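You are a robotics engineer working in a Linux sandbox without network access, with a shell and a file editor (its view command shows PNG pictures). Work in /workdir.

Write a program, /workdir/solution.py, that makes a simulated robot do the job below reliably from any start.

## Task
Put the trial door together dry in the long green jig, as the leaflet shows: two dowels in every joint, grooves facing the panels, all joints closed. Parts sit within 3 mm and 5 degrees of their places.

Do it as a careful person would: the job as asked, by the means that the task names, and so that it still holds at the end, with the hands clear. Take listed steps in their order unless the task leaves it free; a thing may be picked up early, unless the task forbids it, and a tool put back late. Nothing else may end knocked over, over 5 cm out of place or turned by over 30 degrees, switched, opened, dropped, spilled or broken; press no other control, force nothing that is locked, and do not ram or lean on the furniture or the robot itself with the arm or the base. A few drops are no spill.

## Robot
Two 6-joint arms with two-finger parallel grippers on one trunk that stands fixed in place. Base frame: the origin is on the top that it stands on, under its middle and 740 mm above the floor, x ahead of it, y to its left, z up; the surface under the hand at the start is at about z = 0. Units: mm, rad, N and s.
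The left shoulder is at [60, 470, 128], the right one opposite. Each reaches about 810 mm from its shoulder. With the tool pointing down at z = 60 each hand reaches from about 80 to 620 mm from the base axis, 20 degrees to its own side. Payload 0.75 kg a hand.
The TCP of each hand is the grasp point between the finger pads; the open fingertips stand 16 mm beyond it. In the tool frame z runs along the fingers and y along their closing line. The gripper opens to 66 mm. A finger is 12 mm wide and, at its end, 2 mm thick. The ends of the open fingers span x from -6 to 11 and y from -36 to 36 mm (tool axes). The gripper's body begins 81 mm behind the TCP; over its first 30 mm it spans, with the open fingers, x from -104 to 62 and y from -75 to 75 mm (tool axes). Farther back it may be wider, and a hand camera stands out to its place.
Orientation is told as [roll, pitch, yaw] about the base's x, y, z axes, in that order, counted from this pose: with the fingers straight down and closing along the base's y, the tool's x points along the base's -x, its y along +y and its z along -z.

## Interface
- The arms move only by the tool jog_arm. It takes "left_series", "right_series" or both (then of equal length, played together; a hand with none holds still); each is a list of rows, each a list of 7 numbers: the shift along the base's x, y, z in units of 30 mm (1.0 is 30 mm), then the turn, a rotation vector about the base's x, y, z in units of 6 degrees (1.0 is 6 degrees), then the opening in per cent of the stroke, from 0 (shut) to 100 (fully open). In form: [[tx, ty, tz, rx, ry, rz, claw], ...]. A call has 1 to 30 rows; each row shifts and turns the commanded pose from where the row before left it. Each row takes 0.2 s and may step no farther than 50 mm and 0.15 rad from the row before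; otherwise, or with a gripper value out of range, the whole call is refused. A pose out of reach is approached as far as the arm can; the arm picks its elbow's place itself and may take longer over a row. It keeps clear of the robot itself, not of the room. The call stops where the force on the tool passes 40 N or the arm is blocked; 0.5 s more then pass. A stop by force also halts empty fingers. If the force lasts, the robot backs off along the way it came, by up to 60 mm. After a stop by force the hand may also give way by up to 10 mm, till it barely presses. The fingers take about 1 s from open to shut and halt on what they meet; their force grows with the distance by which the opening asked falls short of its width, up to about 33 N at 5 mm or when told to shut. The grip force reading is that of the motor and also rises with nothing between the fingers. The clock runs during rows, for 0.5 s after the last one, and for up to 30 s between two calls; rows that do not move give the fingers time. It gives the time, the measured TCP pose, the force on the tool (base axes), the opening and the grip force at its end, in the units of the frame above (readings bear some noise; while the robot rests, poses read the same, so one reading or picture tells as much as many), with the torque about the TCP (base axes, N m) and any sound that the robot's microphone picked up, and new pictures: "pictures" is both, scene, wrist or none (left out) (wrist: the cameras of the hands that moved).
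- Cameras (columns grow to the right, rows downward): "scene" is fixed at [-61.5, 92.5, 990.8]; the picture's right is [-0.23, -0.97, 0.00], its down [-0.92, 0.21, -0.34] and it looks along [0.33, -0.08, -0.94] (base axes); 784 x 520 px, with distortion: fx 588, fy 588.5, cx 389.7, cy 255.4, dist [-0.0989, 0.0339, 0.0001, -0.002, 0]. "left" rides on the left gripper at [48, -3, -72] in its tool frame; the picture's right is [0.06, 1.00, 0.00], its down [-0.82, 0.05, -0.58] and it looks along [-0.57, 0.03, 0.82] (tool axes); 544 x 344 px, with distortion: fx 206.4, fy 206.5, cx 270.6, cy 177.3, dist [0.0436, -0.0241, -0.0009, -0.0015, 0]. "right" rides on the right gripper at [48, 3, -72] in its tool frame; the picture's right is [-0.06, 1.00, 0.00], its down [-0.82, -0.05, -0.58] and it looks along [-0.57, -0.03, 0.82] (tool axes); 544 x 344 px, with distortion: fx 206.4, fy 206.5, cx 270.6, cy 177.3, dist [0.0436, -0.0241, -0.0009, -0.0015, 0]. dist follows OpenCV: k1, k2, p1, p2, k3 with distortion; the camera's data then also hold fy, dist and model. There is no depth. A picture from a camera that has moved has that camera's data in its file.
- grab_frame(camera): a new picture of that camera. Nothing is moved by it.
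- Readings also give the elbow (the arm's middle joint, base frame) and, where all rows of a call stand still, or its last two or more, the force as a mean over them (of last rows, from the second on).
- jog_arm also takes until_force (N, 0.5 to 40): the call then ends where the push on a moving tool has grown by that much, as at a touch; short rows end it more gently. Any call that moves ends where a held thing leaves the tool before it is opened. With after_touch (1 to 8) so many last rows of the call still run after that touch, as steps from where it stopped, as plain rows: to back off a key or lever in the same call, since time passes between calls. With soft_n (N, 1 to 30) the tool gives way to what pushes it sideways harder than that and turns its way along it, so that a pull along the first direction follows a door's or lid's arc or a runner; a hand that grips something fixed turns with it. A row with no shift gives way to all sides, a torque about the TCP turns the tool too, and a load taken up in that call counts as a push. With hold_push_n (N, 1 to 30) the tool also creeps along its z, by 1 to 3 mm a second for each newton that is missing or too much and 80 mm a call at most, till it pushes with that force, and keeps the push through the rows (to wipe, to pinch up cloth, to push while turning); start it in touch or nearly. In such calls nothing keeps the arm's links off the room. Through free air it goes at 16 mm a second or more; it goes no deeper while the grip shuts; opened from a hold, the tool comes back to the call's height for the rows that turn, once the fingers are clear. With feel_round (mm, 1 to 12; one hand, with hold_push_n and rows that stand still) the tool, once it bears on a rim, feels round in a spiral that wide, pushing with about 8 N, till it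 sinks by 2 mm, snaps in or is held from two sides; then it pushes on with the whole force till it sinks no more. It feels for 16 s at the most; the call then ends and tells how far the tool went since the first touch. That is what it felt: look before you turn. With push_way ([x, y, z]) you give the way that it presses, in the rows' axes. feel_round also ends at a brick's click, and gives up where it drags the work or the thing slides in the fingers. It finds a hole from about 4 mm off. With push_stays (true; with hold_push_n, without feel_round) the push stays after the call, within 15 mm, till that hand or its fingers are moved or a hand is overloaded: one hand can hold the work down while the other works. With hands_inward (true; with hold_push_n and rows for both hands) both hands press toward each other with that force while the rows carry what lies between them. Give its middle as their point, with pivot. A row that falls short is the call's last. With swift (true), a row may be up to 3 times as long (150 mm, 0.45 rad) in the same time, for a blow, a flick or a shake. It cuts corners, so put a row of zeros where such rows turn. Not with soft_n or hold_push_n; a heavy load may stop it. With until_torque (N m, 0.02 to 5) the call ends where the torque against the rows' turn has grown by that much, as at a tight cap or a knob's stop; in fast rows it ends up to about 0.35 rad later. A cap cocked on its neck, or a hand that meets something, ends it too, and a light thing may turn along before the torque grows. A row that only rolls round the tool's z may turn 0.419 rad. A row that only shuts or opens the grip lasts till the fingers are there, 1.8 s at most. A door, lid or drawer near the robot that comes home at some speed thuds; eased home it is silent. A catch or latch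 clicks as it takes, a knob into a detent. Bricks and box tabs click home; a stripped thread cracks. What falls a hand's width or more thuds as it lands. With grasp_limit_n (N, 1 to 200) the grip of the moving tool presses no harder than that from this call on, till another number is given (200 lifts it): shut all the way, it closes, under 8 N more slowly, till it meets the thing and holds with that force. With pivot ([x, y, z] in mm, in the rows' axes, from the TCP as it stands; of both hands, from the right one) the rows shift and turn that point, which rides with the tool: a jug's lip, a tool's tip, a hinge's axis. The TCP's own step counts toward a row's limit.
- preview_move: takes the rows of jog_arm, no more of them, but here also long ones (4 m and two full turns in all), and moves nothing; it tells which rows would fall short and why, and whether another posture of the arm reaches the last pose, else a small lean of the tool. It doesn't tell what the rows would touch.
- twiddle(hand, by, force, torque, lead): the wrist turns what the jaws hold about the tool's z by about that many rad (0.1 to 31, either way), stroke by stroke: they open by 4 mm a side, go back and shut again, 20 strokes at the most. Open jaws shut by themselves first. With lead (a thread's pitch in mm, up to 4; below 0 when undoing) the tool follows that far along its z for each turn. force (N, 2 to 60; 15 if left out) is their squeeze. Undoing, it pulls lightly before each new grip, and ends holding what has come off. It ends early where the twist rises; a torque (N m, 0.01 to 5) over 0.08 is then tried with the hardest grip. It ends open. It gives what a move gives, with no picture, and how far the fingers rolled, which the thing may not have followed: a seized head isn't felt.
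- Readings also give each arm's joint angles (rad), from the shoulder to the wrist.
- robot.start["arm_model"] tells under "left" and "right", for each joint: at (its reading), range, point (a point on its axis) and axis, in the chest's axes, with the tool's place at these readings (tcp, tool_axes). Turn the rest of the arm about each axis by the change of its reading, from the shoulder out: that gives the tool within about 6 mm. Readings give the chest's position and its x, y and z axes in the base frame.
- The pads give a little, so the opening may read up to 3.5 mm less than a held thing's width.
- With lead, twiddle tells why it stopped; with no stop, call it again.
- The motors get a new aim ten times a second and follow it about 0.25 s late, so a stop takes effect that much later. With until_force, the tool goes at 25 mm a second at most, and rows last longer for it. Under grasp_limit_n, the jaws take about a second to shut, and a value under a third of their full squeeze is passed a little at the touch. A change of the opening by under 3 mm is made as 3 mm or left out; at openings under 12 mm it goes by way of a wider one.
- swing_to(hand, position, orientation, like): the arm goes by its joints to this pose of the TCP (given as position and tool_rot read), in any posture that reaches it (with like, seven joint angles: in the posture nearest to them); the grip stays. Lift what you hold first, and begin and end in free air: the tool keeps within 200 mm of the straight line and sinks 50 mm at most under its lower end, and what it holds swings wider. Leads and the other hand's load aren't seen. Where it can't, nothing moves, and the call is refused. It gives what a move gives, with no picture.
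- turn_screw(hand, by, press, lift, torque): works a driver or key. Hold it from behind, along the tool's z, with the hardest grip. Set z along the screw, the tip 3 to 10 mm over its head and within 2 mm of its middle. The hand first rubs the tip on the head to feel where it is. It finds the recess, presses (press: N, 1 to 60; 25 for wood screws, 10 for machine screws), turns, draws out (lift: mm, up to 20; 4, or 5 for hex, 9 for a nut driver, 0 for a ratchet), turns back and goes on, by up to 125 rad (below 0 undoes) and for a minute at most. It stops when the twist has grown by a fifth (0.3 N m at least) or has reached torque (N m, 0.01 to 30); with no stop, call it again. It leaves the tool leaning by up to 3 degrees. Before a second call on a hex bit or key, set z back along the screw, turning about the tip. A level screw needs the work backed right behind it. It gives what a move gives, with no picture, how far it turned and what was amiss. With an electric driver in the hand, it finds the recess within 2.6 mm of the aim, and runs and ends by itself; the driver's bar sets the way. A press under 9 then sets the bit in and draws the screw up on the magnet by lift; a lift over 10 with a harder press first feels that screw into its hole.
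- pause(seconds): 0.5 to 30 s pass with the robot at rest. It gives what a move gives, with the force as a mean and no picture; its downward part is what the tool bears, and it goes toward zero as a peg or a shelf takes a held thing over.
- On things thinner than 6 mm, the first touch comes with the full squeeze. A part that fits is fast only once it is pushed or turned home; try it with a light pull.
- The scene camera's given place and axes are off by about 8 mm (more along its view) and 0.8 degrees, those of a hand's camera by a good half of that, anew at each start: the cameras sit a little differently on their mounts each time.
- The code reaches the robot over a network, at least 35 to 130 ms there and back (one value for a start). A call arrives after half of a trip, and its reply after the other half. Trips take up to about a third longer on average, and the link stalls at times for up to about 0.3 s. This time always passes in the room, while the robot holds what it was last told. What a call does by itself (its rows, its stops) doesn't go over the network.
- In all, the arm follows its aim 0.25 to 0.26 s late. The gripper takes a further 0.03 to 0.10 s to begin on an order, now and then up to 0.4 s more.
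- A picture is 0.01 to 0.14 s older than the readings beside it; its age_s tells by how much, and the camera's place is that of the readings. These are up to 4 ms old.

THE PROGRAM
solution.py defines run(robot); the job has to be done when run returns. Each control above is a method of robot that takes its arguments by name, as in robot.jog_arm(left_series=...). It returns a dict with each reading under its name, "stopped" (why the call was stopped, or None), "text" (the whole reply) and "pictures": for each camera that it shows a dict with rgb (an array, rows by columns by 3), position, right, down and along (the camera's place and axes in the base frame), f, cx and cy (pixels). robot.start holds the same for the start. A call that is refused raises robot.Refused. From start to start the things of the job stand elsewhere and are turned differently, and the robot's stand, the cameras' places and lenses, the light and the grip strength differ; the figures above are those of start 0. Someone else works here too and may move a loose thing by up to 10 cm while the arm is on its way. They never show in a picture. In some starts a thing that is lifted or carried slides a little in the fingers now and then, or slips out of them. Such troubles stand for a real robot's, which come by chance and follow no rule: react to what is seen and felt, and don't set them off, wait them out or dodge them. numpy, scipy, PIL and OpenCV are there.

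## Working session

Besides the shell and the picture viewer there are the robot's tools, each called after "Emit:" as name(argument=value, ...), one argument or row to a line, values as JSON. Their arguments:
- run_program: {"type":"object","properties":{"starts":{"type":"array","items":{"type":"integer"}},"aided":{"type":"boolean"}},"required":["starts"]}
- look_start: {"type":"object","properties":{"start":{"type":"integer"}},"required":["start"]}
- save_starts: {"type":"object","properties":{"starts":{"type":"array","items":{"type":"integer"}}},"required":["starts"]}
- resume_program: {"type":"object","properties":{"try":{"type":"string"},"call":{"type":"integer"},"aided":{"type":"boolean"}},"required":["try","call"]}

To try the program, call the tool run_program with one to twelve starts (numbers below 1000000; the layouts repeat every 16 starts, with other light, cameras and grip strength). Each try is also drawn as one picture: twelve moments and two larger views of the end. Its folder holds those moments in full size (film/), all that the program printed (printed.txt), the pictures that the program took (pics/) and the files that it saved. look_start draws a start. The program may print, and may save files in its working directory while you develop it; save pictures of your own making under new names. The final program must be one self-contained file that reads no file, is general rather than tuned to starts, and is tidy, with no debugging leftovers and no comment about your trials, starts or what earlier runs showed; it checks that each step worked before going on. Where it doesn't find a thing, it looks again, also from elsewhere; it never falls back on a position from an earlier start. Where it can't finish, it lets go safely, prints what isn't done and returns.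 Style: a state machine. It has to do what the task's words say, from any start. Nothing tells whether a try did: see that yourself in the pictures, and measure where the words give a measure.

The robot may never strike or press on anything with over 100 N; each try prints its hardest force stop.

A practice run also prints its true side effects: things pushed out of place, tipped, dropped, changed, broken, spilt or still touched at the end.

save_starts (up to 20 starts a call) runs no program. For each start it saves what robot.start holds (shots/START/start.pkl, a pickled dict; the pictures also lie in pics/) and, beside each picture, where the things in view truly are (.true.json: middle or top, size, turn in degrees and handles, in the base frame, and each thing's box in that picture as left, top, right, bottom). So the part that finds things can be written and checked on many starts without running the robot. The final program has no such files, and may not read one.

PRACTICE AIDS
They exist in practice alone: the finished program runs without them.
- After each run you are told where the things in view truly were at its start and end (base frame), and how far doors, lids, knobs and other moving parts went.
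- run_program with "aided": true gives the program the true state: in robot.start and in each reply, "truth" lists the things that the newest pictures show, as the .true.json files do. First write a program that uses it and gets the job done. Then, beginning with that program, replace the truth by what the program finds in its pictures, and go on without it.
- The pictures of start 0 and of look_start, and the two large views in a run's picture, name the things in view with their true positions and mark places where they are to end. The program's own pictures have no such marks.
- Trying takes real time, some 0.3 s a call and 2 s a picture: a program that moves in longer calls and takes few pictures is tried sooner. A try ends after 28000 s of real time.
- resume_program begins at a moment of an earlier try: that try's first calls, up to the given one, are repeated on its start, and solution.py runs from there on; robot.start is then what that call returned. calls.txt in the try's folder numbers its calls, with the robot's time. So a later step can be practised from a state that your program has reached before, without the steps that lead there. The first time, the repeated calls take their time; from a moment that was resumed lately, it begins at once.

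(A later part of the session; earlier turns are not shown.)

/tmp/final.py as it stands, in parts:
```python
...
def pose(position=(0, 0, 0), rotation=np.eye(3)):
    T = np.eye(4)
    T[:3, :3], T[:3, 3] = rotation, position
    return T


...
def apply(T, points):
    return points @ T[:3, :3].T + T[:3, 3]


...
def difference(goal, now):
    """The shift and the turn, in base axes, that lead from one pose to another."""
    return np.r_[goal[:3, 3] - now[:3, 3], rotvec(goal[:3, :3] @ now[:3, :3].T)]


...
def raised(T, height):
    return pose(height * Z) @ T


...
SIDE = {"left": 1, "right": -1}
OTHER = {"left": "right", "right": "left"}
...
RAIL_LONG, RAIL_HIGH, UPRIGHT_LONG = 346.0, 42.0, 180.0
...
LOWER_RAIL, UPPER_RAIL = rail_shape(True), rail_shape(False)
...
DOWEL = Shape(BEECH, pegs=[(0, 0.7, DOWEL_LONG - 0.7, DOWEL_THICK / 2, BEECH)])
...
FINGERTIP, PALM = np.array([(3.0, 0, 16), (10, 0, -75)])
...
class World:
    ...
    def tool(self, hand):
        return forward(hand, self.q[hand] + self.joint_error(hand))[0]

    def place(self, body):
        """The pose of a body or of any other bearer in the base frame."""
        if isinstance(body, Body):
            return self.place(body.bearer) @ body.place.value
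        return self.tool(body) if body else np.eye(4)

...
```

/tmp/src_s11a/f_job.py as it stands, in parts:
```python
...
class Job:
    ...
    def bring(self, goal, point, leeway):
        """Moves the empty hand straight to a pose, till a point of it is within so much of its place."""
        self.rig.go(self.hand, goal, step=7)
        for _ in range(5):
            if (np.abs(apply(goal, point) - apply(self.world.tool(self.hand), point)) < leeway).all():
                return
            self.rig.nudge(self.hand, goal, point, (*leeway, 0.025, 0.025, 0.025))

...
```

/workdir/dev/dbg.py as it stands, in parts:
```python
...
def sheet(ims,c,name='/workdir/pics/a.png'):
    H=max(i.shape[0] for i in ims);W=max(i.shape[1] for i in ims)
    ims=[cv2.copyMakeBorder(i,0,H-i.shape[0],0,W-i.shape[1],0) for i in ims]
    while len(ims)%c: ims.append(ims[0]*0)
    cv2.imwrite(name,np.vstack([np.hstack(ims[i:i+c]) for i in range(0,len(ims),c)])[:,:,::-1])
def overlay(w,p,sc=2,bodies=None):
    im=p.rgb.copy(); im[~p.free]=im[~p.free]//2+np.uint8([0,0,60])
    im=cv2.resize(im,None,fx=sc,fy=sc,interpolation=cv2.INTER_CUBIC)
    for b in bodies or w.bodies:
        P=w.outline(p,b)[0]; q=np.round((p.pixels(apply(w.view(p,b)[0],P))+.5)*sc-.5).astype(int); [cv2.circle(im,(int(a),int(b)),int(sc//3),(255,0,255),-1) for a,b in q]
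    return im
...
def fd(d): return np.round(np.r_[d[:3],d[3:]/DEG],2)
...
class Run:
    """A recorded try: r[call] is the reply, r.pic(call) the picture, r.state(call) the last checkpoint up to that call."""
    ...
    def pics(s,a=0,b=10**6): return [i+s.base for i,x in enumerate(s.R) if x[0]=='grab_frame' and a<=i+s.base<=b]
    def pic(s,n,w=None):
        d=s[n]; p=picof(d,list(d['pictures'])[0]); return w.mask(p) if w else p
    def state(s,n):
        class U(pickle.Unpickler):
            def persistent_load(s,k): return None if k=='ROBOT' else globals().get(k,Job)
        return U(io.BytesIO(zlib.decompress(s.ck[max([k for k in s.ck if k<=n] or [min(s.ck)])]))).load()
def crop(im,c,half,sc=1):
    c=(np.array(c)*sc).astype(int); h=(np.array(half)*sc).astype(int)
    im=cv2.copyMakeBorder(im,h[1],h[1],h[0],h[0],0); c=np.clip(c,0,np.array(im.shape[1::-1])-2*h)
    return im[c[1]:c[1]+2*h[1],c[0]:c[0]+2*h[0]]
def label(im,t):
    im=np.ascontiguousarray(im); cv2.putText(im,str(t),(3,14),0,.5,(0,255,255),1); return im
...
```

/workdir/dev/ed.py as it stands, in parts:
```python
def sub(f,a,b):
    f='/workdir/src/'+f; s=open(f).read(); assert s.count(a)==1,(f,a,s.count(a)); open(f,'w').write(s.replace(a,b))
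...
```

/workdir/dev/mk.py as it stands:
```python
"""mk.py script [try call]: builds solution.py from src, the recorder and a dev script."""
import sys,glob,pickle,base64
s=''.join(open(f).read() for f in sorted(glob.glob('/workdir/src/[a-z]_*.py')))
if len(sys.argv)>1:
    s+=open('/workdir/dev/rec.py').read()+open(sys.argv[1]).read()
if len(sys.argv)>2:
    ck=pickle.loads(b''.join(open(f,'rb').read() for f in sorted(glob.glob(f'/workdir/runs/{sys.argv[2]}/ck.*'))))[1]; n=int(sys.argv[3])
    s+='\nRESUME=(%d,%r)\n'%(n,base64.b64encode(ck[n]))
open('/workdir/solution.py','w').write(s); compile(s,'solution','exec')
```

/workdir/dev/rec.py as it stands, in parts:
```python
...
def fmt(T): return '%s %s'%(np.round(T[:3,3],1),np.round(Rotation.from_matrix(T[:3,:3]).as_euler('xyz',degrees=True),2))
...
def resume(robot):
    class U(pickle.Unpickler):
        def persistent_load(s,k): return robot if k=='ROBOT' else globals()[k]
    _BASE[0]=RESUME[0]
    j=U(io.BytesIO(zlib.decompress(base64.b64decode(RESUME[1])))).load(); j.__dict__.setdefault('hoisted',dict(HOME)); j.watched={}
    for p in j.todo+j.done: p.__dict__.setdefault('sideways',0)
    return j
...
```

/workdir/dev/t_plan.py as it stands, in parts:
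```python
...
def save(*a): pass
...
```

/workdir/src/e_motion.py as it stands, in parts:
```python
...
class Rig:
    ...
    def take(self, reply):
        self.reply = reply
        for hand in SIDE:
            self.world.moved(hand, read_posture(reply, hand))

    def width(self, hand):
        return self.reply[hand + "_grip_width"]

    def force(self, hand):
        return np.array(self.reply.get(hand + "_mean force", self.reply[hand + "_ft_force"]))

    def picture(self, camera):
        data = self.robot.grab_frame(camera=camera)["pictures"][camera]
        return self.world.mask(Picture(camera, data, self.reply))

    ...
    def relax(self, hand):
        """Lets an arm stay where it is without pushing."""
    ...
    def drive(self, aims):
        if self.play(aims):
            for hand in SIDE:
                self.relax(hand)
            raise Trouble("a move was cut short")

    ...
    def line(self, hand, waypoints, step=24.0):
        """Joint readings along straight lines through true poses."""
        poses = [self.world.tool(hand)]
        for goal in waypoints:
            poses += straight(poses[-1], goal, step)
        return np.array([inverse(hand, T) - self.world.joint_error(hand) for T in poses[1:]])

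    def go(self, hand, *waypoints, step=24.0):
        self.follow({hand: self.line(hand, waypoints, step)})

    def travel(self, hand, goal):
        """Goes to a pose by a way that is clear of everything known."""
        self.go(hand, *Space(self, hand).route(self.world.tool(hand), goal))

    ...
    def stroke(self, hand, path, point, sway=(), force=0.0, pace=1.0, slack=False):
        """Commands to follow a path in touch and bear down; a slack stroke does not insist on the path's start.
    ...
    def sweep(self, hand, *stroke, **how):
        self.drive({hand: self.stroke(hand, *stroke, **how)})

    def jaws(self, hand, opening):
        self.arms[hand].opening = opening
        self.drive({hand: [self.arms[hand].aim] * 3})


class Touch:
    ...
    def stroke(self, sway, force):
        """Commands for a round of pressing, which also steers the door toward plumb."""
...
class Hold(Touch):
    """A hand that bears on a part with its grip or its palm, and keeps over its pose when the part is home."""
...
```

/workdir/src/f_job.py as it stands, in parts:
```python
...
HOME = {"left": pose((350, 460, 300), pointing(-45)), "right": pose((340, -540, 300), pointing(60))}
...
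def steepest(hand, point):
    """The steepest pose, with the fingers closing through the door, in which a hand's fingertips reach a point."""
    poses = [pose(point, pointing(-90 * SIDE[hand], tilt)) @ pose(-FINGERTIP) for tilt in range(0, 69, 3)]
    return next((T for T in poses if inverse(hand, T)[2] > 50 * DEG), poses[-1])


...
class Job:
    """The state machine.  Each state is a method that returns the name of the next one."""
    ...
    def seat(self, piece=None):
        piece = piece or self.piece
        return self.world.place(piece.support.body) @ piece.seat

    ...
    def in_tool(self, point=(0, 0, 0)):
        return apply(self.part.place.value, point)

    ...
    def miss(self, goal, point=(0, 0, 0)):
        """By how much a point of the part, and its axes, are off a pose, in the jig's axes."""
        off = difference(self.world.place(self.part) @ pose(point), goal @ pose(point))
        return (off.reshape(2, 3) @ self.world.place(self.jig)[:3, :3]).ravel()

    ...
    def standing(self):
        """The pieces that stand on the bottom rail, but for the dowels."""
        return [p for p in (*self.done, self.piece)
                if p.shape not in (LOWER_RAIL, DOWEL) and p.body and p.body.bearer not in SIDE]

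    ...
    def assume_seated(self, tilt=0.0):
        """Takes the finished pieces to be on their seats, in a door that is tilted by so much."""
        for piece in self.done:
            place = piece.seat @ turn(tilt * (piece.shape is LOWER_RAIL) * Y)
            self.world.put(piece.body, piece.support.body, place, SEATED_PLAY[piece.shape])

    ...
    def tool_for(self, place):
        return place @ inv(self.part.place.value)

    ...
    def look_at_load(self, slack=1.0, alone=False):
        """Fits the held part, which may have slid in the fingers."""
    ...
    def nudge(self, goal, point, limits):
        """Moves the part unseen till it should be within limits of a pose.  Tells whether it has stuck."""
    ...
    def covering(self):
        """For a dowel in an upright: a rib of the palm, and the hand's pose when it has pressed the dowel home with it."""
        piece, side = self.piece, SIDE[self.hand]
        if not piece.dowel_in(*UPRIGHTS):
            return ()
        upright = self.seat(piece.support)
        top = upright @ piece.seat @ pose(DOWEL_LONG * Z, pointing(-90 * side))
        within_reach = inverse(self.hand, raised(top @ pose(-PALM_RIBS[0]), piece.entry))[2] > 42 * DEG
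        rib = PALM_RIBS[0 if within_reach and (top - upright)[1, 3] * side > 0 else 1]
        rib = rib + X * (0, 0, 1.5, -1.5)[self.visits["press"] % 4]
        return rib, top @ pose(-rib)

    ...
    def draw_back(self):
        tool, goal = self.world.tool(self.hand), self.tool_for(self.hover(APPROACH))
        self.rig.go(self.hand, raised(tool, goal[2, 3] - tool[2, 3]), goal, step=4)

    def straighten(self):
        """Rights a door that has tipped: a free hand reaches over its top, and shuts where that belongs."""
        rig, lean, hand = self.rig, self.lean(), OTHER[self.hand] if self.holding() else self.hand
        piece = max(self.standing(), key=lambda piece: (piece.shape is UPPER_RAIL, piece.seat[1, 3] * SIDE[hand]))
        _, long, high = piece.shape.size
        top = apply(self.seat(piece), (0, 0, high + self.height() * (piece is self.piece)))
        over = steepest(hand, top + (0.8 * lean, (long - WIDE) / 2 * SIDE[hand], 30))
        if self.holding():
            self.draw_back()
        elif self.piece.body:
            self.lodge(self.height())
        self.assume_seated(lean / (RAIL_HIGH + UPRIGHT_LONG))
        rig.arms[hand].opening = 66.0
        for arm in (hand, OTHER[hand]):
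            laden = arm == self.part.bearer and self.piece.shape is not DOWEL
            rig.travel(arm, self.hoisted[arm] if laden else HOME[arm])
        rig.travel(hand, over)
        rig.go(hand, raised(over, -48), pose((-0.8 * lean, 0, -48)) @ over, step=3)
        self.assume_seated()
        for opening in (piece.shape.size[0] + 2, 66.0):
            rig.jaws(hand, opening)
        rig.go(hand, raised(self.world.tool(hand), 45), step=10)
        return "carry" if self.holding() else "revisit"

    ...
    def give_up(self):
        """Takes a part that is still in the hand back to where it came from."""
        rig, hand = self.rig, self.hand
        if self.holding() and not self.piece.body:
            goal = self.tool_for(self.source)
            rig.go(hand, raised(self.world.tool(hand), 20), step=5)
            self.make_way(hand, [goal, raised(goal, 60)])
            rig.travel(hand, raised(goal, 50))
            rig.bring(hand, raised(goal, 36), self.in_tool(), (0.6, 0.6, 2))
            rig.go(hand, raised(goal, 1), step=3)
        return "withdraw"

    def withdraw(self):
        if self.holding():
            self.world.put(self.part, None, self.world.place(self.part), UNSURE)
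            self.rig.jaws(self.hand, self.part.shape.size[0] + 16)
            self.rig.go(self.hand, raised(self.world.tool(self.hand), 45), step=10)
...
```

```bash
cd /workdir && cat > /tmp/e1.py <<'EOF'
exec(open('/workdir/dev/ed.py').read())
sub('f_job.py','''For a dowel in an upright: a rib of the palm, and the hand's pose when it has pressed the dowel home with it.''','''For a dowel in an upright: a rib of the palm, and the hand's pose when that has pressed the dowel home.''')
EOF
python3 /tmp/e1.py; cat > dev/go4.py <<'EOF'
@recorded
def run(robot):
    if robot.start.get('time_s',1)>0.5:
        job=resume(robot)
        if 'time_s' in robot.start: job.rig.take(robot.start)
        job.todo=job.todo[:1]
    else: job=Job(robot)
    try: job.run()
    finally:
        print('state',job.state,job.piece and job.piece.name,'done',len(job.done))
EOF
python3 dev/mk.py dev/go4.py 053_start67 490; dev/lr 053_start67 478 500
```

```text
[481] look [0.86 0.74 0.79 0.6 0.67 0.93]
[481] look load 0.86
[481] held [ 0.15 1.21 0.75 0.17 -0.05 -0.03]
[481] ## slide muntin t=1166
[482] nudge [-1.04 0.08 -0.74 -0.5 -0.08 -0.1 ]
[483] nudge [ 0.46 -0.28 -0.59 -0.59 -0.11 0.07]
[485] look [0.86 0.74 0.78 0.4 0.57 0.93]
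[485] look load 0.87
[485] align [ 0.99 -0.15 -0.3 -0.59 -0.14 0.04]
[488] slid blind [-0.06 -4.8 29.21 -3.58 -0.02 -0.16] [-1.23 3.48 -1.1 ]
[490] wider 118.0 25 0.91
[490] look [0.83 0.74 0.77 0.66 0.64 0.91]
[490] wider 42.0 5 0.87
[490] look load 0.87
[490] slid [-1.24 1.73 28.05 -1.16 0.37 -0.08] aside 1.7 4.8
[490] ## zip muntin t=1187
[491] slid blind [-0.75 -5.66 27.47 -1.45 0.07 -0.22] [-1.21 2.23 -1.08]
[493] look [0.85 0.72 0.83 0.74 0.74 0.91]
[493] look load 0.93
[493] slid [-1.47 -5.34 27.47 -1.26 0.15 -0.3 ] aside -5.3 -2.0
[493] ## poise muntin t=1194
[494] nudge [-1.66 0.48 0.8 0.36 0.57 0.4 ]
[495] nudge [-1.1 -0.77 0.4 0.19 0.27 -0.76]
[496] nudge [-1.31 0.16 0.42 0.2 0.54 -0.53]
[497] nudge [-1.5 0.25 0.36 0.18 0.63 -0.56]
[498] nudge [-1.41 0.26 0.35 0.17 0.63 -0.55]
[499] nudge [-1.41 0.26 0.35 0.17 0.63 -0.55]
[500] nudge [-1.41 0.33 0.37 0.18 0.63 -0.55]
```

Emit:
resume_program(
  try="053_start67",
  call=490,
)

```text
start 67: the program ran to its end; ended at 1673 s after 120 calls; force stops 0; side effects: none; picture: runs/060_start67/film.png
truly, at the start (base frame, mm): 
truly, at the end (base frame, mm): 
Not done: muntin (the door has tipped in the jig)
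state None muntin done 9
```

```bash
cd /workdir; dev/lr 060_start67 478 700 | head -90
```

```text
[490] ## zip muntin t=1187
[491] slid blind [-1.11 -5.41 27.62 -1.38 0.17 -0.34] [ 2.32 -3.75 3.49]
[493] look [0.84 0.7 0.85 0.93 0.58 0.94]
[493] TROUBLE zip the door has tipped in the jig
[493] ## straighten muntin t=1193
[503] ## carry muntin t=1237
[506] watch right 180 45 72 12
[510] wider 118.0 25 0.83
[510] look [0.85 0.73 0.92 0.64 0.41 0.83]
[510] TROUBLE carry the door has tipped in the jig
[510] ## straighten muntin t=1263
[519] ## carry muntin t=1303
[522] watch right 180 45 72 12
[526] wider 118.0 25 0.82
[526] look [0.85 0.74 0.85 0.7 0.48 0.82]
[526] TROUBLE carry the door has tipped in the jig
[526] ## straighten muntin t=1329
[535] ## carry muntin t=1370
[538] watch right 180 45 72 12
[542] wider 118.0 25 0.8
[542] look [0.84 0.75 0.84 0.58 0.59 0.8 ]
[542] TROUBLE carry the door has tipped in the jig
[542] ## straighten muntin t=1396
[552] ## carry muntin t=1438
[555] watch right 180 45 72 12
[559] wider 118.0 25 0.82
[559] look [0.85 0.73 0.81 0.76 0.51 0.82]
[559] TROUBLE carry the door has tipped in the jig
[559] ## straighten muntin t=1464
[568] ## carry muntin t=1505
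[571] watch right 180 45 72 12
[575] wider 118.0 25 0.73
[575] look [0.84 0.77 0.88 0.71 0.7 0.73]
[575] TROUBLE carry the door has tipped in the jig
[575] ## straighten muntin t=1531
[585] ## carry muntin t=1573
[588] watch right 180 45 72 12
[592] wider 118.0 25 0.75
[592] look [0.87 0.76 0.84 0.55 0.57 0.75]
[592] TROUBLE carry the door has tipped in the jig
[592] ## straighten muntin t=1599
[602] ## give_up muntin t=1643
[606] ## withdraw muntin t=1657
[608] ## retire muntin t=1660
[610] ## report muntin t=1673
[610] real 368.8959946632385
```

View /workdir/runs/060_start67/film.png

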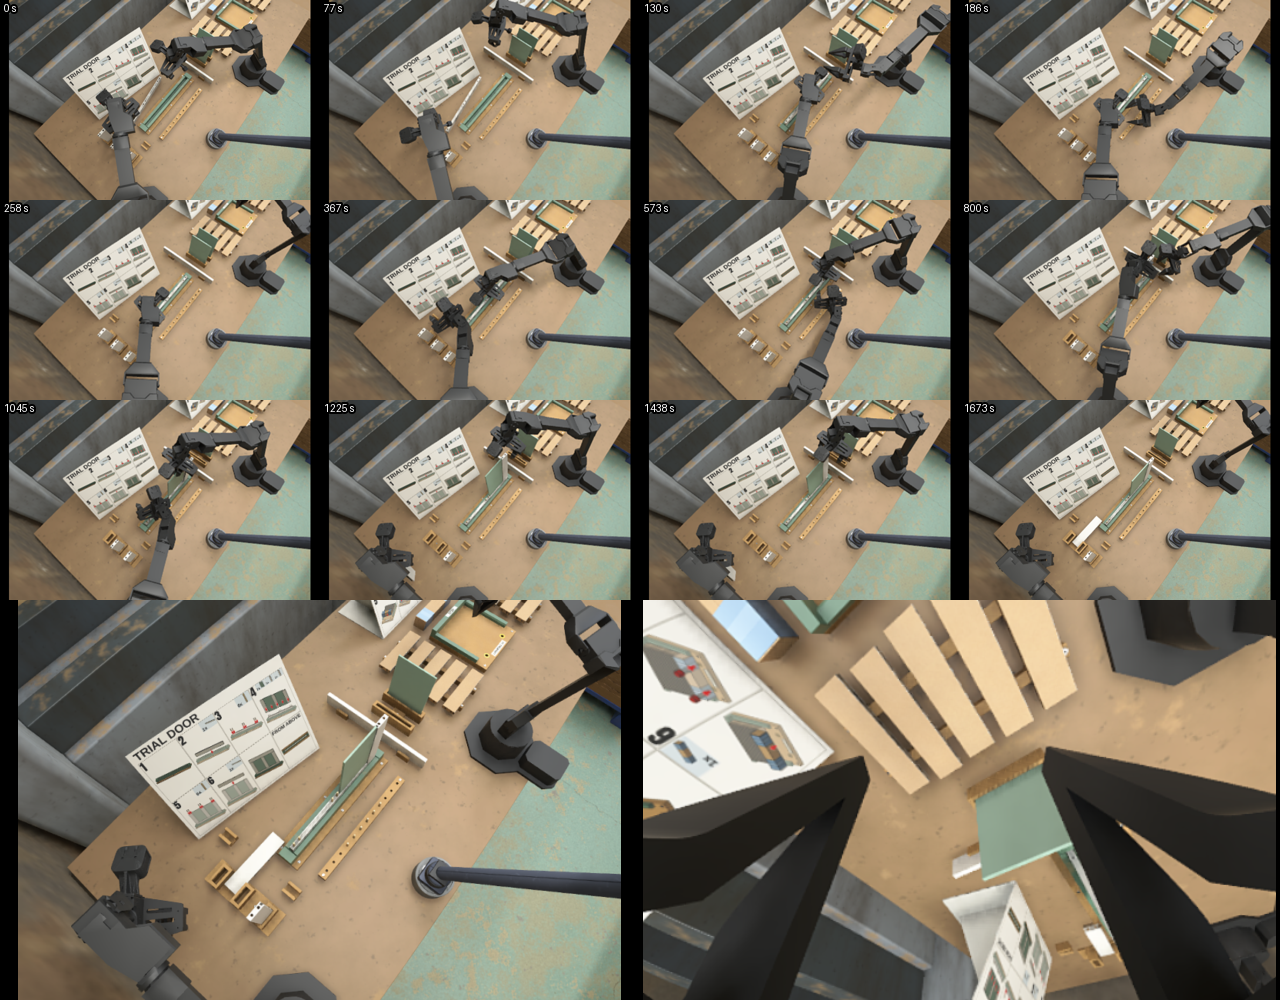

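```bash
cd /workdir && cat > /tmp/v60.py <<'EOF'
exec(open('/workdir/dev/dbg.py').read())
log=lambda *a:None; save=lambda *a:None
ims=[]
for name,ns in (('053_start67',(461,465,481,485,490)),('060_start67',(493,510,592))):
  r=Run(name)
  for n in ns:
    j=r.state(n); w=j.world
    for p in j.done+[j.piece]:
        if p.shape is not DOWEL and (p.body or p is j.piece):
            b=p.body or j.part
            print(n,p.name,fd(difference(w.place(b),j.seat(p))),round(b.share,2))
    for k in (n-1,n):
        ims.append(label(overlay(w,r.pic(k,w),1),k))
sheet(ims[4:],3)
EOF
timeout 560 python3 /tmp/v60.py
```

```text
461 bottom rail [-0.08  0.49  0.04  0.   -0.   -0.01] 0.63
461 right stile [-0.72 -0.3  -0.    0.63 -0.5   0.69] 0.88
461 right panel [ 0.21 -1.46  1.   -0.09 -0.08 -0.06] 0.91
465 bottom rail [0. 0. 0. 0. 0. 0.] 0.79
465 right stile [0. 0. 0. 0. 0. 0.] 0.82
465 right panel [0. 0. 0. 0. 0. 0.] 0.93
465 muntin [ 15.1  336.98 -48.02   0.82   0.19 179.64] 1.0
481 bottom rail [-0.03 -0.05  0.    0.   -0.   -0.  ] 0.79
481 right stile [0. 0. 0. 0. 0. 0.] 0.82
481 right panel [ 0.08 -1.63  0.03  0.06 -0.02 -0.07] 0.93
481 muntin [ 1.63 15.43 28.57 -3.74 -0.2  -0.09] 0.86
485 bottom rail [-0.07 -0.01  0.    0.   -0.   -0.  ] 0.78
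485 right stile [0. 0. 0. 0. 0. 0.] 0.82
485 right panel [ 0.1  -1.67  0.02  0.06 -0.02 -0.07] 0.93
485 muntin [ 0.94  8.83 27.2  -4.09 -0.2   0.04] 0.87
490 bottom rail [ 0.16 -0.13  0.03 -0.   -0.   -0.  ] 0.77
490 right stile [0. 0. 0. 0. 0. 0.] 0.82
490 right panel [-0.73 -1.67  0.01 -0.3  11.24 -0.87] 0.91
490 muntin [-1.15  1.73 27.63 -1.17  0.36 -0.08] 0.87
493 bottom rail [ 0.29 -0.16  0.04 -0.    0.   -0.  ] 0.85
493 right stile [0. 0. 0. 0. 0. 0.] 0.82
493 right panel [-1.11 -1.94  0.15 -0.35 11.32 -0.87] 0.94
493 muntin [-0.9  -5.45 26.95 -1.36  0.14 -0.31] 0.87
510 bottom rail [ 0.4  -0.27  0.03 -0.    0.   -0.  ] 0.92
510 right stile [0. 0. 0. 0. 0. 0.] 0.82
510 right panel [ 0.47 -0.52 -0.45  0.21  9.72 -0.81] 0.83
510 muntin [ 1.09 15.02 29.98 -3.92 -0.13  0.25] 0.87
592 bottom rail [ 0.35 -0.43  0.03 -0.    0.   -0.  ] 0.84
592 right stile [0. 0. 0. 0. 0. 0.] 0.82
592 right panel [-2.03 -2.75  0.12 -0.56  9.15 -0.53] 0.75
592 muntin [ 0.49 14.55 28.55 -4.02 -0.14  0.2 ] 0.87
```

View /workdir/pics/a.png

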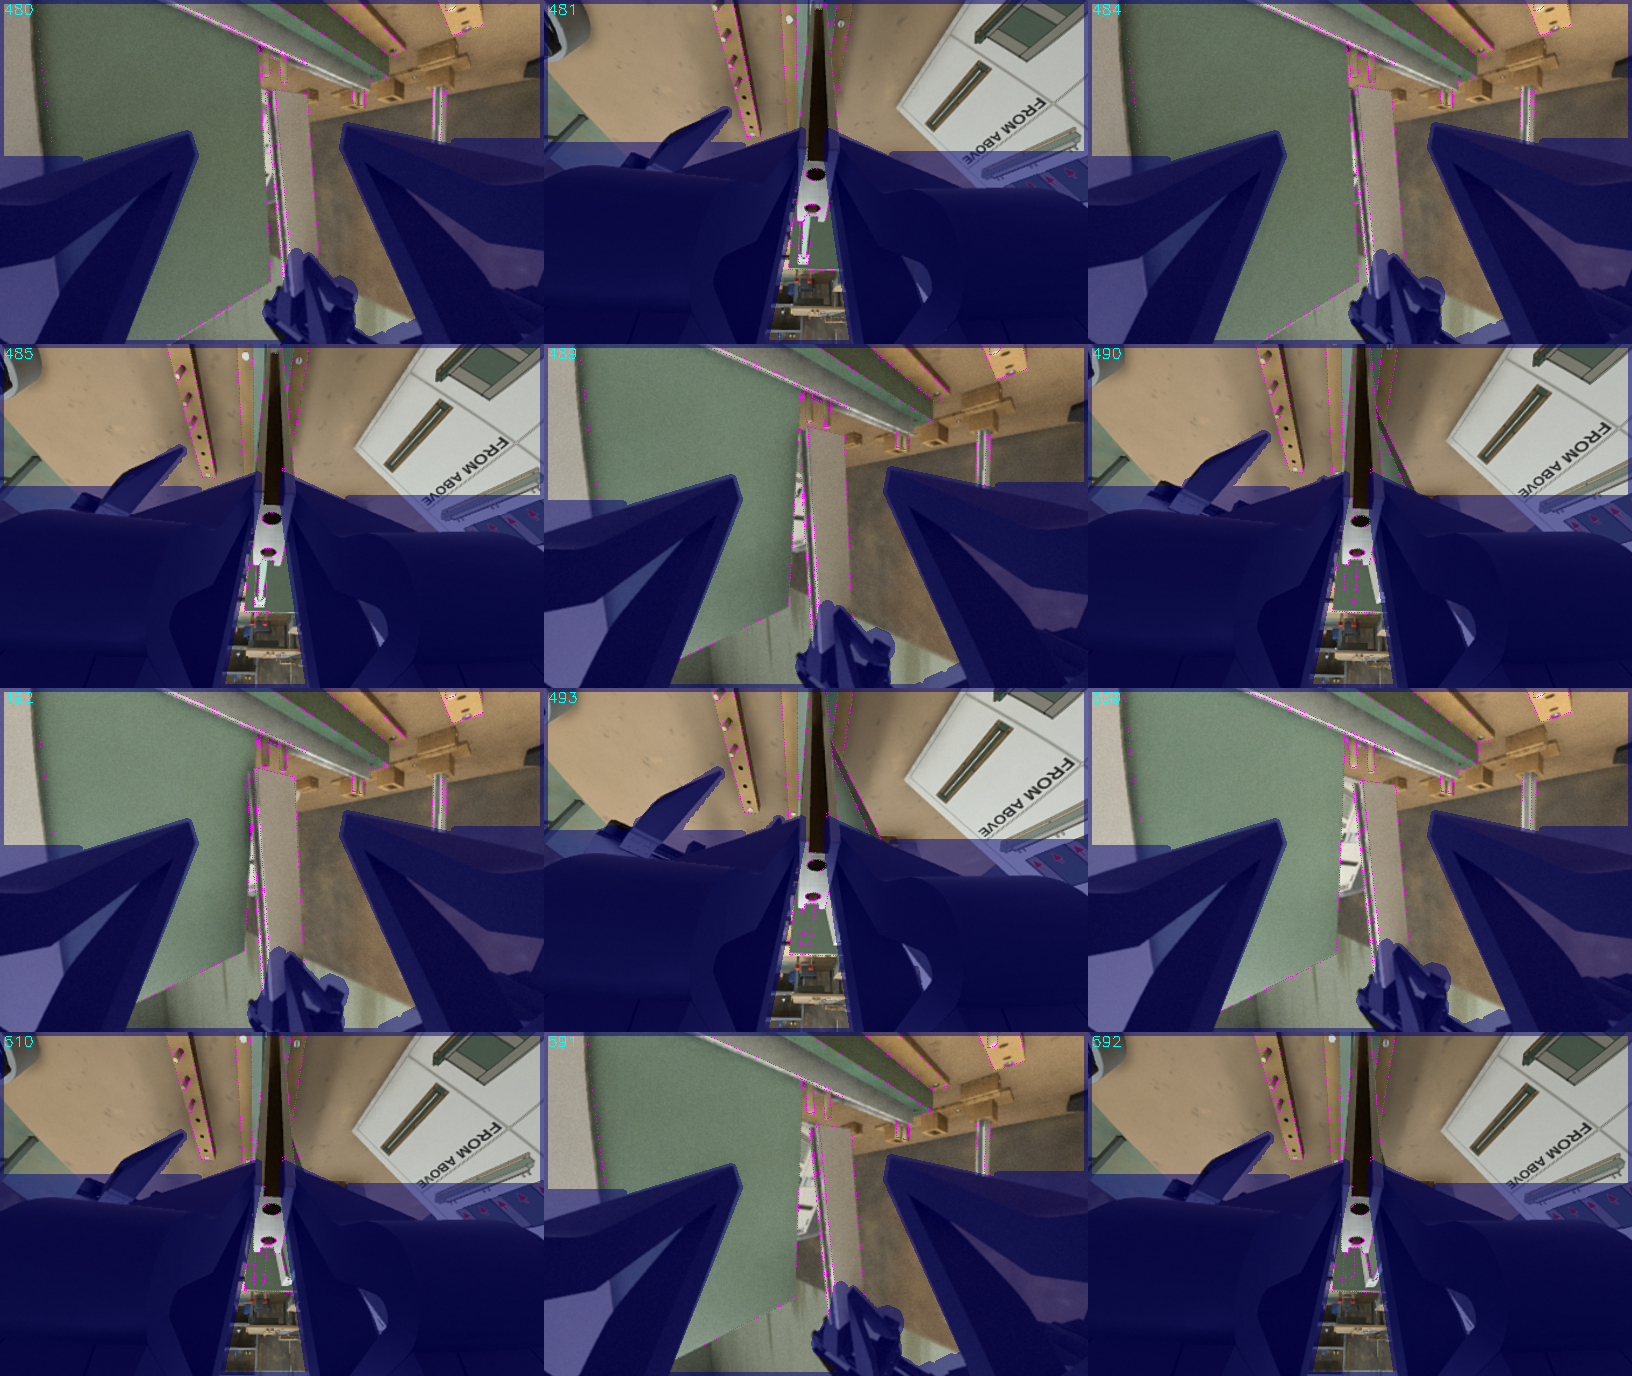

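```bash
cd /workdir && cat dev/rd.py; python3 dev/rd.py 060_start67 right 493 504; python3 dev/rd.py 060_start67 right 512 520;  python3 dev/rd.py 060_start67 left 600 610
```

```text
"""rd.py run hand from to: readings of one hand"""
exec(open('/workdir/dev/dbg.py').read())
r=Run(sys.argv[1]); h=sys.argv[2]
for n in range(int(sys.argv[3]),int(sys.argv[4])+1):
    d=r[n]
    if d['call']=='grab_frame': continue
    j=r.state(n); w=j.world; w.moved(h,read_posture(d,h))
    print(n,d['call'][:5],len(d['args'].get(h+'_series',[])),fmt(w.tool(h)),'F',np.round(d[h+'_ft_force']),'w',d[h+'_grip_width'],'q',np.round(w.q[h]/DEG),' '.join(extra(d['text']))[:150])
494 jog_a 0 [250.5 -71.9 140. ] [ 179.41   59.97 -135.53] F [-2. -6.  0.] w 66.0 q [ 74.  -2. 131. -98.  27. 122.] 
495 jog_a 30 [ 398.  -121.5  286.2] [-176.48   71.84 -153.26] F [ 0.  1. -4.] w 66.0 q [ 57.  -6. 112. -79.  35.  95.] 
496 jog_a 30 [ 382.1 -522.9  276. ] [-164.3    -5.63 -138.48] F [ 1.  1. -4.] w 66.0 q [ -2. -11.  95. -13.  90. -39.] 
497 jog_a 10 [ 339.8 -539.4  299.5] [ 179.94    0.02 -119.74] F [ 1.  1. -3.] w 66.0 q [-16. -13.  90.   3. 103. -70.] 
498 jog_a 0 [ 339.8 -539.4  299.5] [ 179.94    0.04 -119.74] F [ 1.  0. -4.] w 66.0 q [-16. -13.  90.   3. 103. -70.] 
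499 jog_a 28 [ 346.4 -148.1  278.8] [-179.9    -0.16  -90.26] F [-6. -7. -4.] w 66.0 q [ 47.  16.  59.   3. 106. -37.] 
500 jog_a 29 [ 318.2 -147.4  230.6] [179.98  -0.18 -89.84] F [8. 8. 4.] w 66.0 q [ 50.  10.  76.   3.  94. -35.] 
501 jog_a 3 [ 317.1 -146.9  230.5] [179.89   0.22 -89.82] F [6. 6. 2.] w 14.5 q [ 50.  10.  77.   3.  94. -35.] 
502 jog_a 3 [ 316.9 -147.   230.6] [179.87   0.2  -89.82] F [ 2.  3. -2.] w 66.0 q [ 50.  10.  77.   3.  94. -35.] 
503 jog_a 8 [ 316.9 -147.5  276.1] [-179.87    0.33  -90.09] F [-6. -7. -6.] w 66.0 q [ 50.  11.  66.   3. 102. -35.] 
504 jog_a 28 [ 340.  -541.2  299. ] [ 179.74   -0.03 -120.31] F [ 7. -2.  3.] w 66.0 q [-16. -12.  90.   3. 103. -70.] 
512 jog_a 30 [ 468.3 -340.8  296.2] [-136.98   41.51 -145.14] F [ 0. -0. -4.] w 66.0 q [ 35.  -9. 105. -51.  59.  41.] 
513 jog_a 28 [ 340.1 -540.   299. ] [-179.94   -0.25 -120.18] F [ 1.  1. -4.] w 66.0 q [-16. -13.  90.   3. 103. -70.] 
514 jog_a 0 [ 340.1 -540.   299. ] [-179.94   -0.25 -120.18] F [ 0.  1. -4.] w 66.0 q [-16. -13.  90.   3. 103. -70.] 
515 jog_a 28 [ 344.  -147.8  278.9] [179.71   0.16 -90.21] F [-7. -9. -7.] w 66.0 q [ 47.  16.  59.   3. 105. -37.] 
516 jog_a 28 [ 319.1 -147.5  230.1] [-179.84    0.09  -90.35] F [6. 6. 2.] w 66.0 q [ 50.  10.  77.   3.  93. -34.] 
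517 jog_a 3 [ 318.9 -147.4  230.1] [-179.84    0.09  -90.34] F [5. 5. 1.] w 14.5 q [ 50.  10.  77.   3.  93. -34.] 
518 jog_a 3 [ 318.9 -147.4  230.1] [-179.84    0.09  -90.34] F [5. 5. 2.] w 66.0 q [ 50.  10.  77.   3.  93. -34.] 
519 jog_a 8 [ 318.6 -148.2  274.8] [-179.65    0.12  -90.59] F [-6. -8. -7.] w 66.0 q [ 50.  11.  66.   3. 102. -34.] 
520 jog_a 28 [ 340.9 -540.7  297.9] [ 179.72    0.   -120.12] F [ 6. -1.  4.] w 66.0 q [-16. -12.  90.   3. 103. -70.] 
600 jog_a 0 [350.  459.6 299.6] [-179.75   -0.15  134.69] F [ 6. -1.  2.] w 11.0 q [  3. -12.  89.   1. 100. -40.] 
601 jog_a 0 [350.  459.6 299.5] [-179.74   -0.15  134.69] F [ 6. -1.  3.] w 11.0 q [  3. -12.  89.   1. 100. -40.] 
602 jog_a 0 [350.  459.6 299.6] [-179.75   -0.15  134.69] F [6. 0. 2.] w 11.0 q [  3. -12.  89.   1. 100. -40.] 
603 jog_a 8 [349.9 459.6 318.8] [-179.72   -0.16  134.72] F [-6.  0. -7.] w 11.0 q [  3. -11.  84.   1. 103. -40.] 
604 jog_a 29 [330.9 337.8 221.9] [179.2   17.51 -89.8 ] F [ 1. -1.  3.] w 11.0 q [ 36.  -5.  98. -13.  94. 128.] 
605 jog_a 5 [331.2 338.1 208.4] [179.1   17.66 -89.64] F [ 1. -1.  2.] w 11.0 q [ 36.  -5. 101. -13.  91. 129.] 
606 jog_a 15 [331.3 334.4 186.7] [-178.83   16.46  -89.2 ] F [-1. -6. 26.] w 11.0 q [ 36.  -5. 105. -13.  85. 131.] 
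607 jog_a 3 [330.  336.1 173.1] [179.31  17.62 -89.72] F [-0. -1.  3.] w 28.1 q [ 36.  -4. 106. -13.  85. 131.] 
608 jog_a 8 [330.6 335.8 218. ] [179.22  17.65 -89.52] F [ 0.  0. -4.] w 28.1 q [ 36.  -5.  99. -13.  93. 129.] 
609 jog_a 29 [349.6 459.6 300.3] [-179.94    0.09  135.36] F [ 0. -0. -5.] w 28.1 q [  3. -12.  89.   1.  99. -39.] 
610 jog_a 0 [349.6 459.5 300.4] [-179.93    0.11  135.36] F [ 1. -1. -4.] w 28.1 q [  3. -12.  89.   1.  99. -39.] 
```

```bash
cd /workdir && cat > dev/e_tip.py <<'EOF'
@recorded
def run(robot):
    job=self=resume(robot); rig=job.rig; w=job.world
    if 'time_s' in robot.start: rig.take(robot.start)
    def snap(t):
        rig.picture('right'); save(job); log('SNAP',t,fmt(w.tool('right')),rig.width('right'),rig.force('right'))
    lean, hand = self.lean(), 'right'
    piece = max(self.standing(), key=lambda piece: (piece.shape is UPPER_RAIL, piece.seat[1, 3] * SIDE[hand]))
    _, long, high = piece.shape.size
    top = apply(self.seat(piece), (0, 0, high))
    over = steepest(hand, top + (0.8 * lean, 0, 30))
    self.draw_back()
    self.assume_seated(lean / (RAIL_HIGH + UPRIGHT_LONG))
    rig.arms[hand].opening = 66.0
    rig.travel(hand,HOME[hand]); rig.travel('left',self.hoisted['left'])
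    rig.travel(hand, over); snap('over')
    self.assume_seated()
    rig.go(hand, raised(over, -48), step=3); snap('down')
    home=pose((-0.8 * lean, 0, -48)) @ over
    rig.go(hand, home, step=3); snap('shifted')
    for o in (40,14,20,30,45,66):
        rig.jaws(hand,o); snap(o)
    rig.jaws(hand,0.); snap('shut')
    hold=Hold(rig,hand,FINGERTIP,home)
    for _ in range(2):
        rig.drive({hand:hold.stroke((1.5,0),4)}); snap('pushed')
    rig.relax(hand)
    for o in (20,30,66):
        rig.jaws(hand,o); snap(o)
    robot.pause(seconds=3); snap('later')
EOF
python3 dev/mk.py dev/e_tip.py 053_start67 490
```

```text
(no output)
```

Emit:
resume_program(
  try="053_start67",
  call=490,
)

```text
start 67: the program ran to its end; ended at 1258 s after 38 calls; force stops 0; side effects: door mid rail is still touched; picture: runs/061_start67/film.png
truly, at the start (base frame, mm): 
truly, at the end (base frame, mm):
```

```bash
cd /workdir; dev/lr 061_start67 478 700 | head -40; cat > /tmp/v61.py <<'EOF'
exec(open('/workdir/dev/dbg.py').read())
r=Run(sys.argv[1]); ims=[]
for n in r.pics():
    j=r.state(n); w=j.world
    ims.append(label(crop(overlay(w,r.pic(n,w),1,[j.jig]),(272,150),(200,150)),n))
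sheet(ims,4)
EOF
python3 /tmp/v61.py 061_start67
```

```text
[497] SNAP over [ 347.5 -147.2 279.5] [179.91 0.03 -90.02] 66.0 [-7.3 -7.93 -6.81]
[499] SNAP down [ 346.9 -146.7 230.2] [-179.95 -0.16 -89.75] 66.0 [7.36 7.54 3.67]
[501] SNAP shifted [ 317.9 -146.7 230. ] [179.68 0.01 -89.66] 66.0 [7.5 7.96 4. ]
[503] SNAP 40 [ 317.2 -146.4 230.1] [179.81 0.22 -90.17] 40.0 [7.36 7.77 3.94]
[505] SNAP 14 [ 317.5 -146.1 230.1] [179.92 0.32 -90.17] 14.0 [7.05 7.88 3.69]
[507] SNAP 20 [ 317.5 -146.1 230.1] [179.92 0.32 -90.17] 20.0 [5.21 5.7 1.43]
[509] SNAP 30 [ 317.5 -146.1 230.1] [179.92 0.32 -90.17] 29.9 [4.75 5.08 0.73]
[511] SNAP 45 [ 317.5 -146.1 230.2] [179.92 0.32 -90.17] 45.1 [4.67 4.91 0.69]
[513] SNAP 66 [ 317.5 -146.1 230.2] [179.92 0.32 -90.17] 66.0 [4.57 5.17 0.93]
[515] SNAP shut [ 317.4 -146.1 230.2] [179.92 0.32 -90.17] 11.0 [4.49 5.3 0.31]
[517] SNAP pushed [ 317.5 -146.2 229.4] [179.99 0.21 -89.76] 11.0 [0.67 0.85 7.32]
[519] SNAP pushed [ 318.2 -146.3 229.3] [179.99 0.27 -89.87] 11.0 [ 2.94 4.13 11.61]
[522] SNAP 20 [ 318. -146.3 229.2] [179.93 0.29 -89.87] 20.0 [2.15 2.5 1.95]
[524] SNAP 30 [ 318.3 -146.5 229.3] [-180. 0.26 -89.87] 29.9 [1. 1.04 0.24]
[526] SNAP 66 [ 318.2 -146.4 229.3] [179.99 0.27 -89.87] 66.0 [2.05 2.67 1.53]
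[528] SNAP later [ 318.2 -146.4 229.3] [179.99 0.27 -89.87] 66.0 [2.05 2.67 1.53]
[528] real 75.21079874038696
```

View /workdir/pics/a.png

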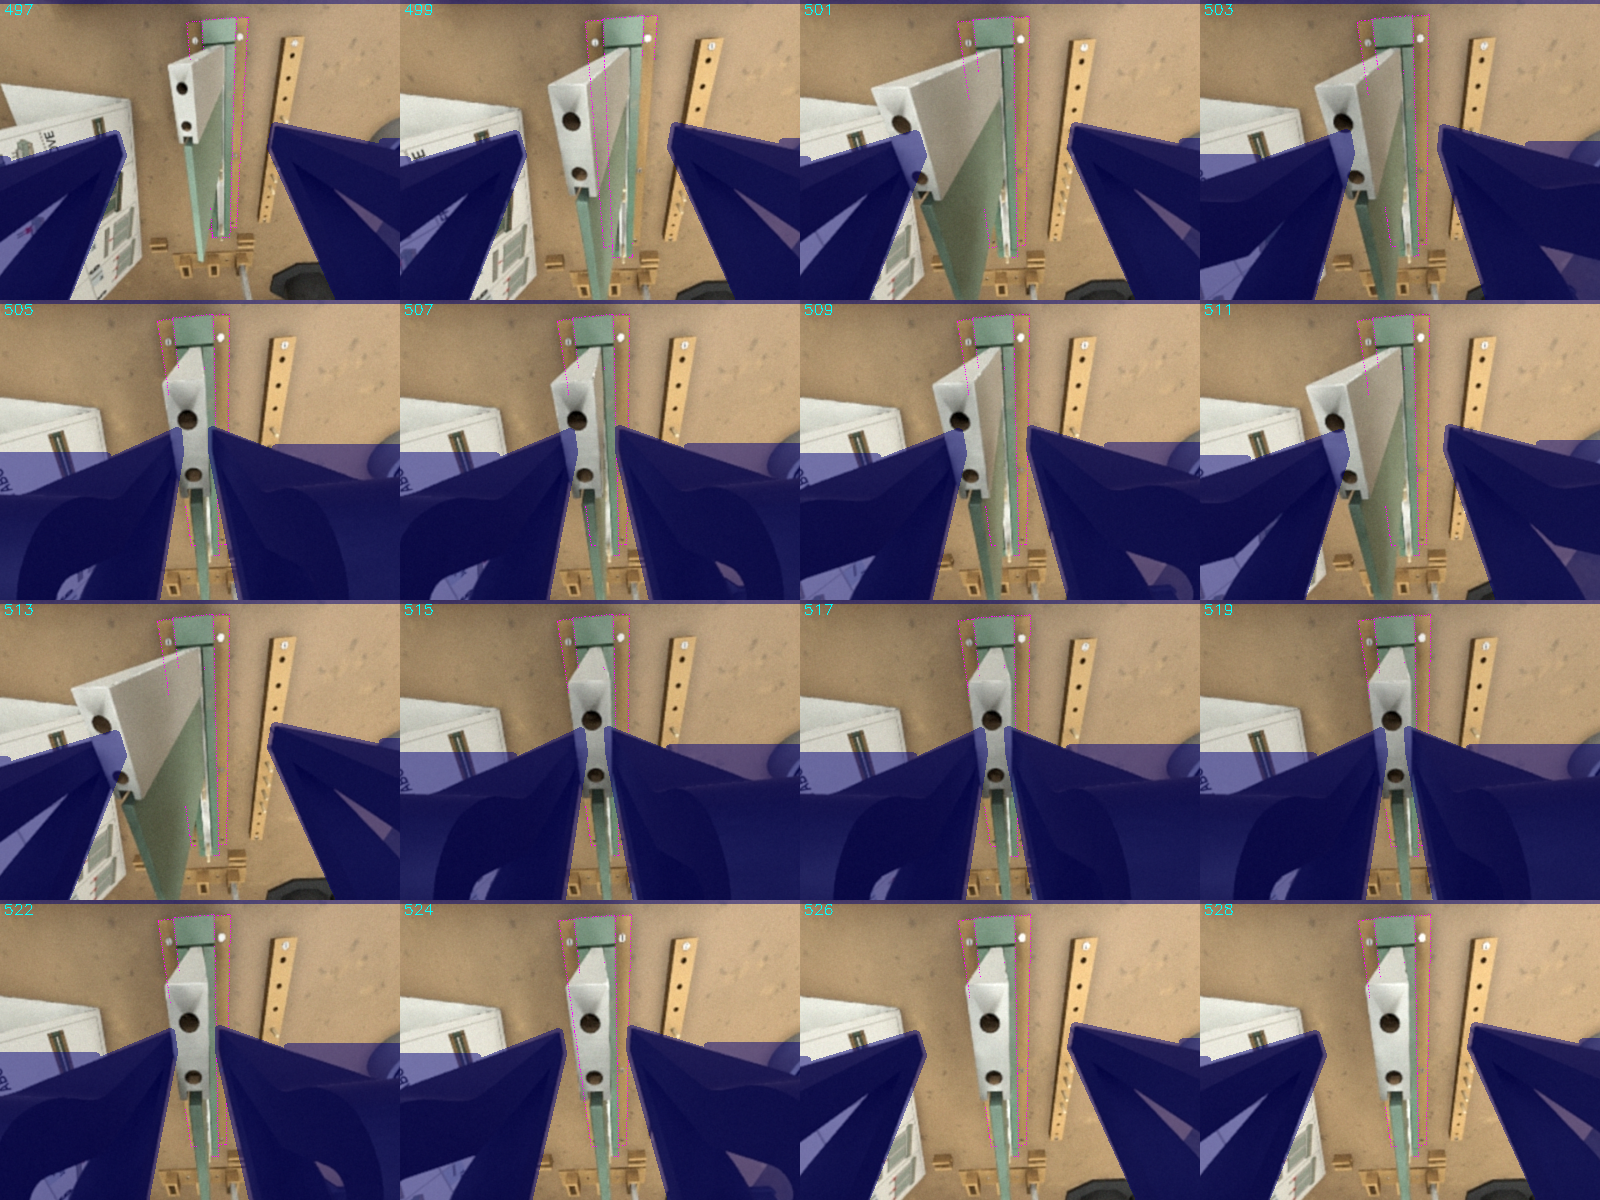

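```bash
cd /workdir && cat > /tmp/e1.py <<'EOF'
exec(open('/workdir/dev/ed.py').read())
F='f_job.py'
sub(F,'''a free hand reaches over its top, and shuts where that belongs."""''','''a free hand grips its top, where that belongs, and pushes it down."""''')
sub(F,'''        rig.arms[hand].opening = 66.0
        for arm in (hand, OTHER[hand]):
''','''        rig.jaws(hand, 66.0)
        for arm in (hand, OTHER[hand]):
''')
sub(F,'''        rig.go(hand, raised(over, -48), pose((-0.8 * lean, 0, -48)) @ over, step=3)
        self.assume_seated()
        for opening in (piece.shape.size[0] + 2, 66.0):
            rig.jaws(hand, opening)
''','''        hold = Hold(rig, hand, FINGERTIP, pose((-0.8 * lean, 0, -48)) @ over)
        rig.go(hand, raised(over, -48), hold.home, step=3)
        self.assume_seated()
        rig.jaws(hand, 0.0)
        for _ in range(2):
            rig.drive({hand: hold.stroke((1.5, 0), 4)})
        rig.relax(hand)
        rig.jaws(hand, 66.0)
''')
sub(F,'''            rig.travel(hand, raised(goal, 50))
            rig.bring(hand, raised(goal, 36), self.in_tool(), (0.6, 0.6, 2))
            rig.go(hand, raised(goal, 1), step=3)
''','''            rig.travel(hand, raised(goal, 50))
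            self.look_at_load(2, alone=True)
            self.nudge(lambda: raised(self.source, 35), 0 * Z, (0.6, 0.6, 2, 0.01, 0.01, 0.01))
            path = rig.line(hand, [self.tool_for(raised(self.source, 22))], step=0.3)
            rig.sweep(hand, path, self.in_tool(), (3, 3), pace=0.7)
            log('  back', fd(self.miss(self.source)), rig.force(hand))
            rig.go(hand, self.tool_for(self.source), step=3)
            log('  back', fd(self.miss(self.source)), rig.force(hand))
''')
EOF
python3 /tmp/e1.py; python3 dev/mk.py dev/go4.py 053_start67 490
```

```text
(no output)
```

Emit:
resume_program(
  try="053_start67",
  call=490,
)

```text
start 67: the program ran to its end; ended at 1411 s after 80 calls; force stops 0; side effects: none; picture: runs/062_start67/film.png
truly, at the start (base frame, mm): 
truly, at the end (base frame, mm): 
The door is together.
state None muntin done 10
```

```bash
cd /workdir && dev/lr 062_start67 478 700 | grep '##\|RESULT\|TROUBLE' | head -30; cat > dev/e_give.py <<'EOF'
@recorded
def run(robot):
    job=resume(robot)
    if 'time_s' in robot.start: job.rig.take(robot.start)
    job.state='give_up'; job.run()
EOF
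python3 dev/mk.py dev/e_give.py 053_start67 490
```

```text
[490] ## zip muntin t=1187
[493] TROUBLE zip the door has tipped in the jig
[493] ## straighten muntin t=1193
[506] ## carry muntin t=1249
[513] ## slide muntin t=1275
[524] ## poise muntin t=1296
[539] ## lower muntin t=1312
[541] ## push muntin t=1317
[547] ## release muntin t=1337
[549] ## check muntin t=1342
[551] RESULT muntin [-0.34 0.79 13.79 -0.24 -0.1 -0.05] 0.79 -0.4
[551] ## press muntin t=1342
[564] ## check muntin t=1387
[566] RESULT muntin [ 0.06 -0.1 0.25 0.04 0.03 0.17] 0.77 -0.5
[566] ## choose muntin t=1387
[566] ## retire muntin t=1387
[570] ## report muntin t=1411
```

Emit:
resume_program(
  try="053_start67",
  call=490,
)

```text
start 67: the program ran to its end; ended at 1241 s after 13 calls; force stops 0; side effects: none; picture: runs/063_start67/film.png
truly, at the start (base frame, mm): 
truly, at the end (base frame, mm): 
Not done: muntin, left panel, left stile, dowel in the left stile, dowel in the left stile, dowel in the muntin, dowel in the muntin, dowel in the right stile, dowel in the right stile, top rail (the part leans)
```

```bash
cd /workdir; dev/lr 063_start67 478 700 | head -30; ls runs/063_start67/film | tail -4; python3 -c "
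import cv2
im=cv2.imread('runs/063_start67/film.png'); cv2.imwrite('pics/a.png',im[600:,:640])"
```

```text
[490] ## give_up muntin t=1187
[494] look [0. 0.]
[494] look load 0.98
[495] nudge [-0.29 0.55 0.81 -0. -0.16 0.15]
[497] back [ 0.35 2.27 22.03 0.09 0.14 0.18] [-0.05 0.08 1.58]
[498] back [0.32 0.85 0.36 0.08 0.09 0.13] [0.72 0.27 2.78]
[498] ## withdraw muntin t=1216
[500] ## retire muntin t=1220
[503] ## report muntin t=1241
[503] real 32.59955883026123
08_1241s.png
09_1241s.png
10_1241s.png
11_1241s.png
```

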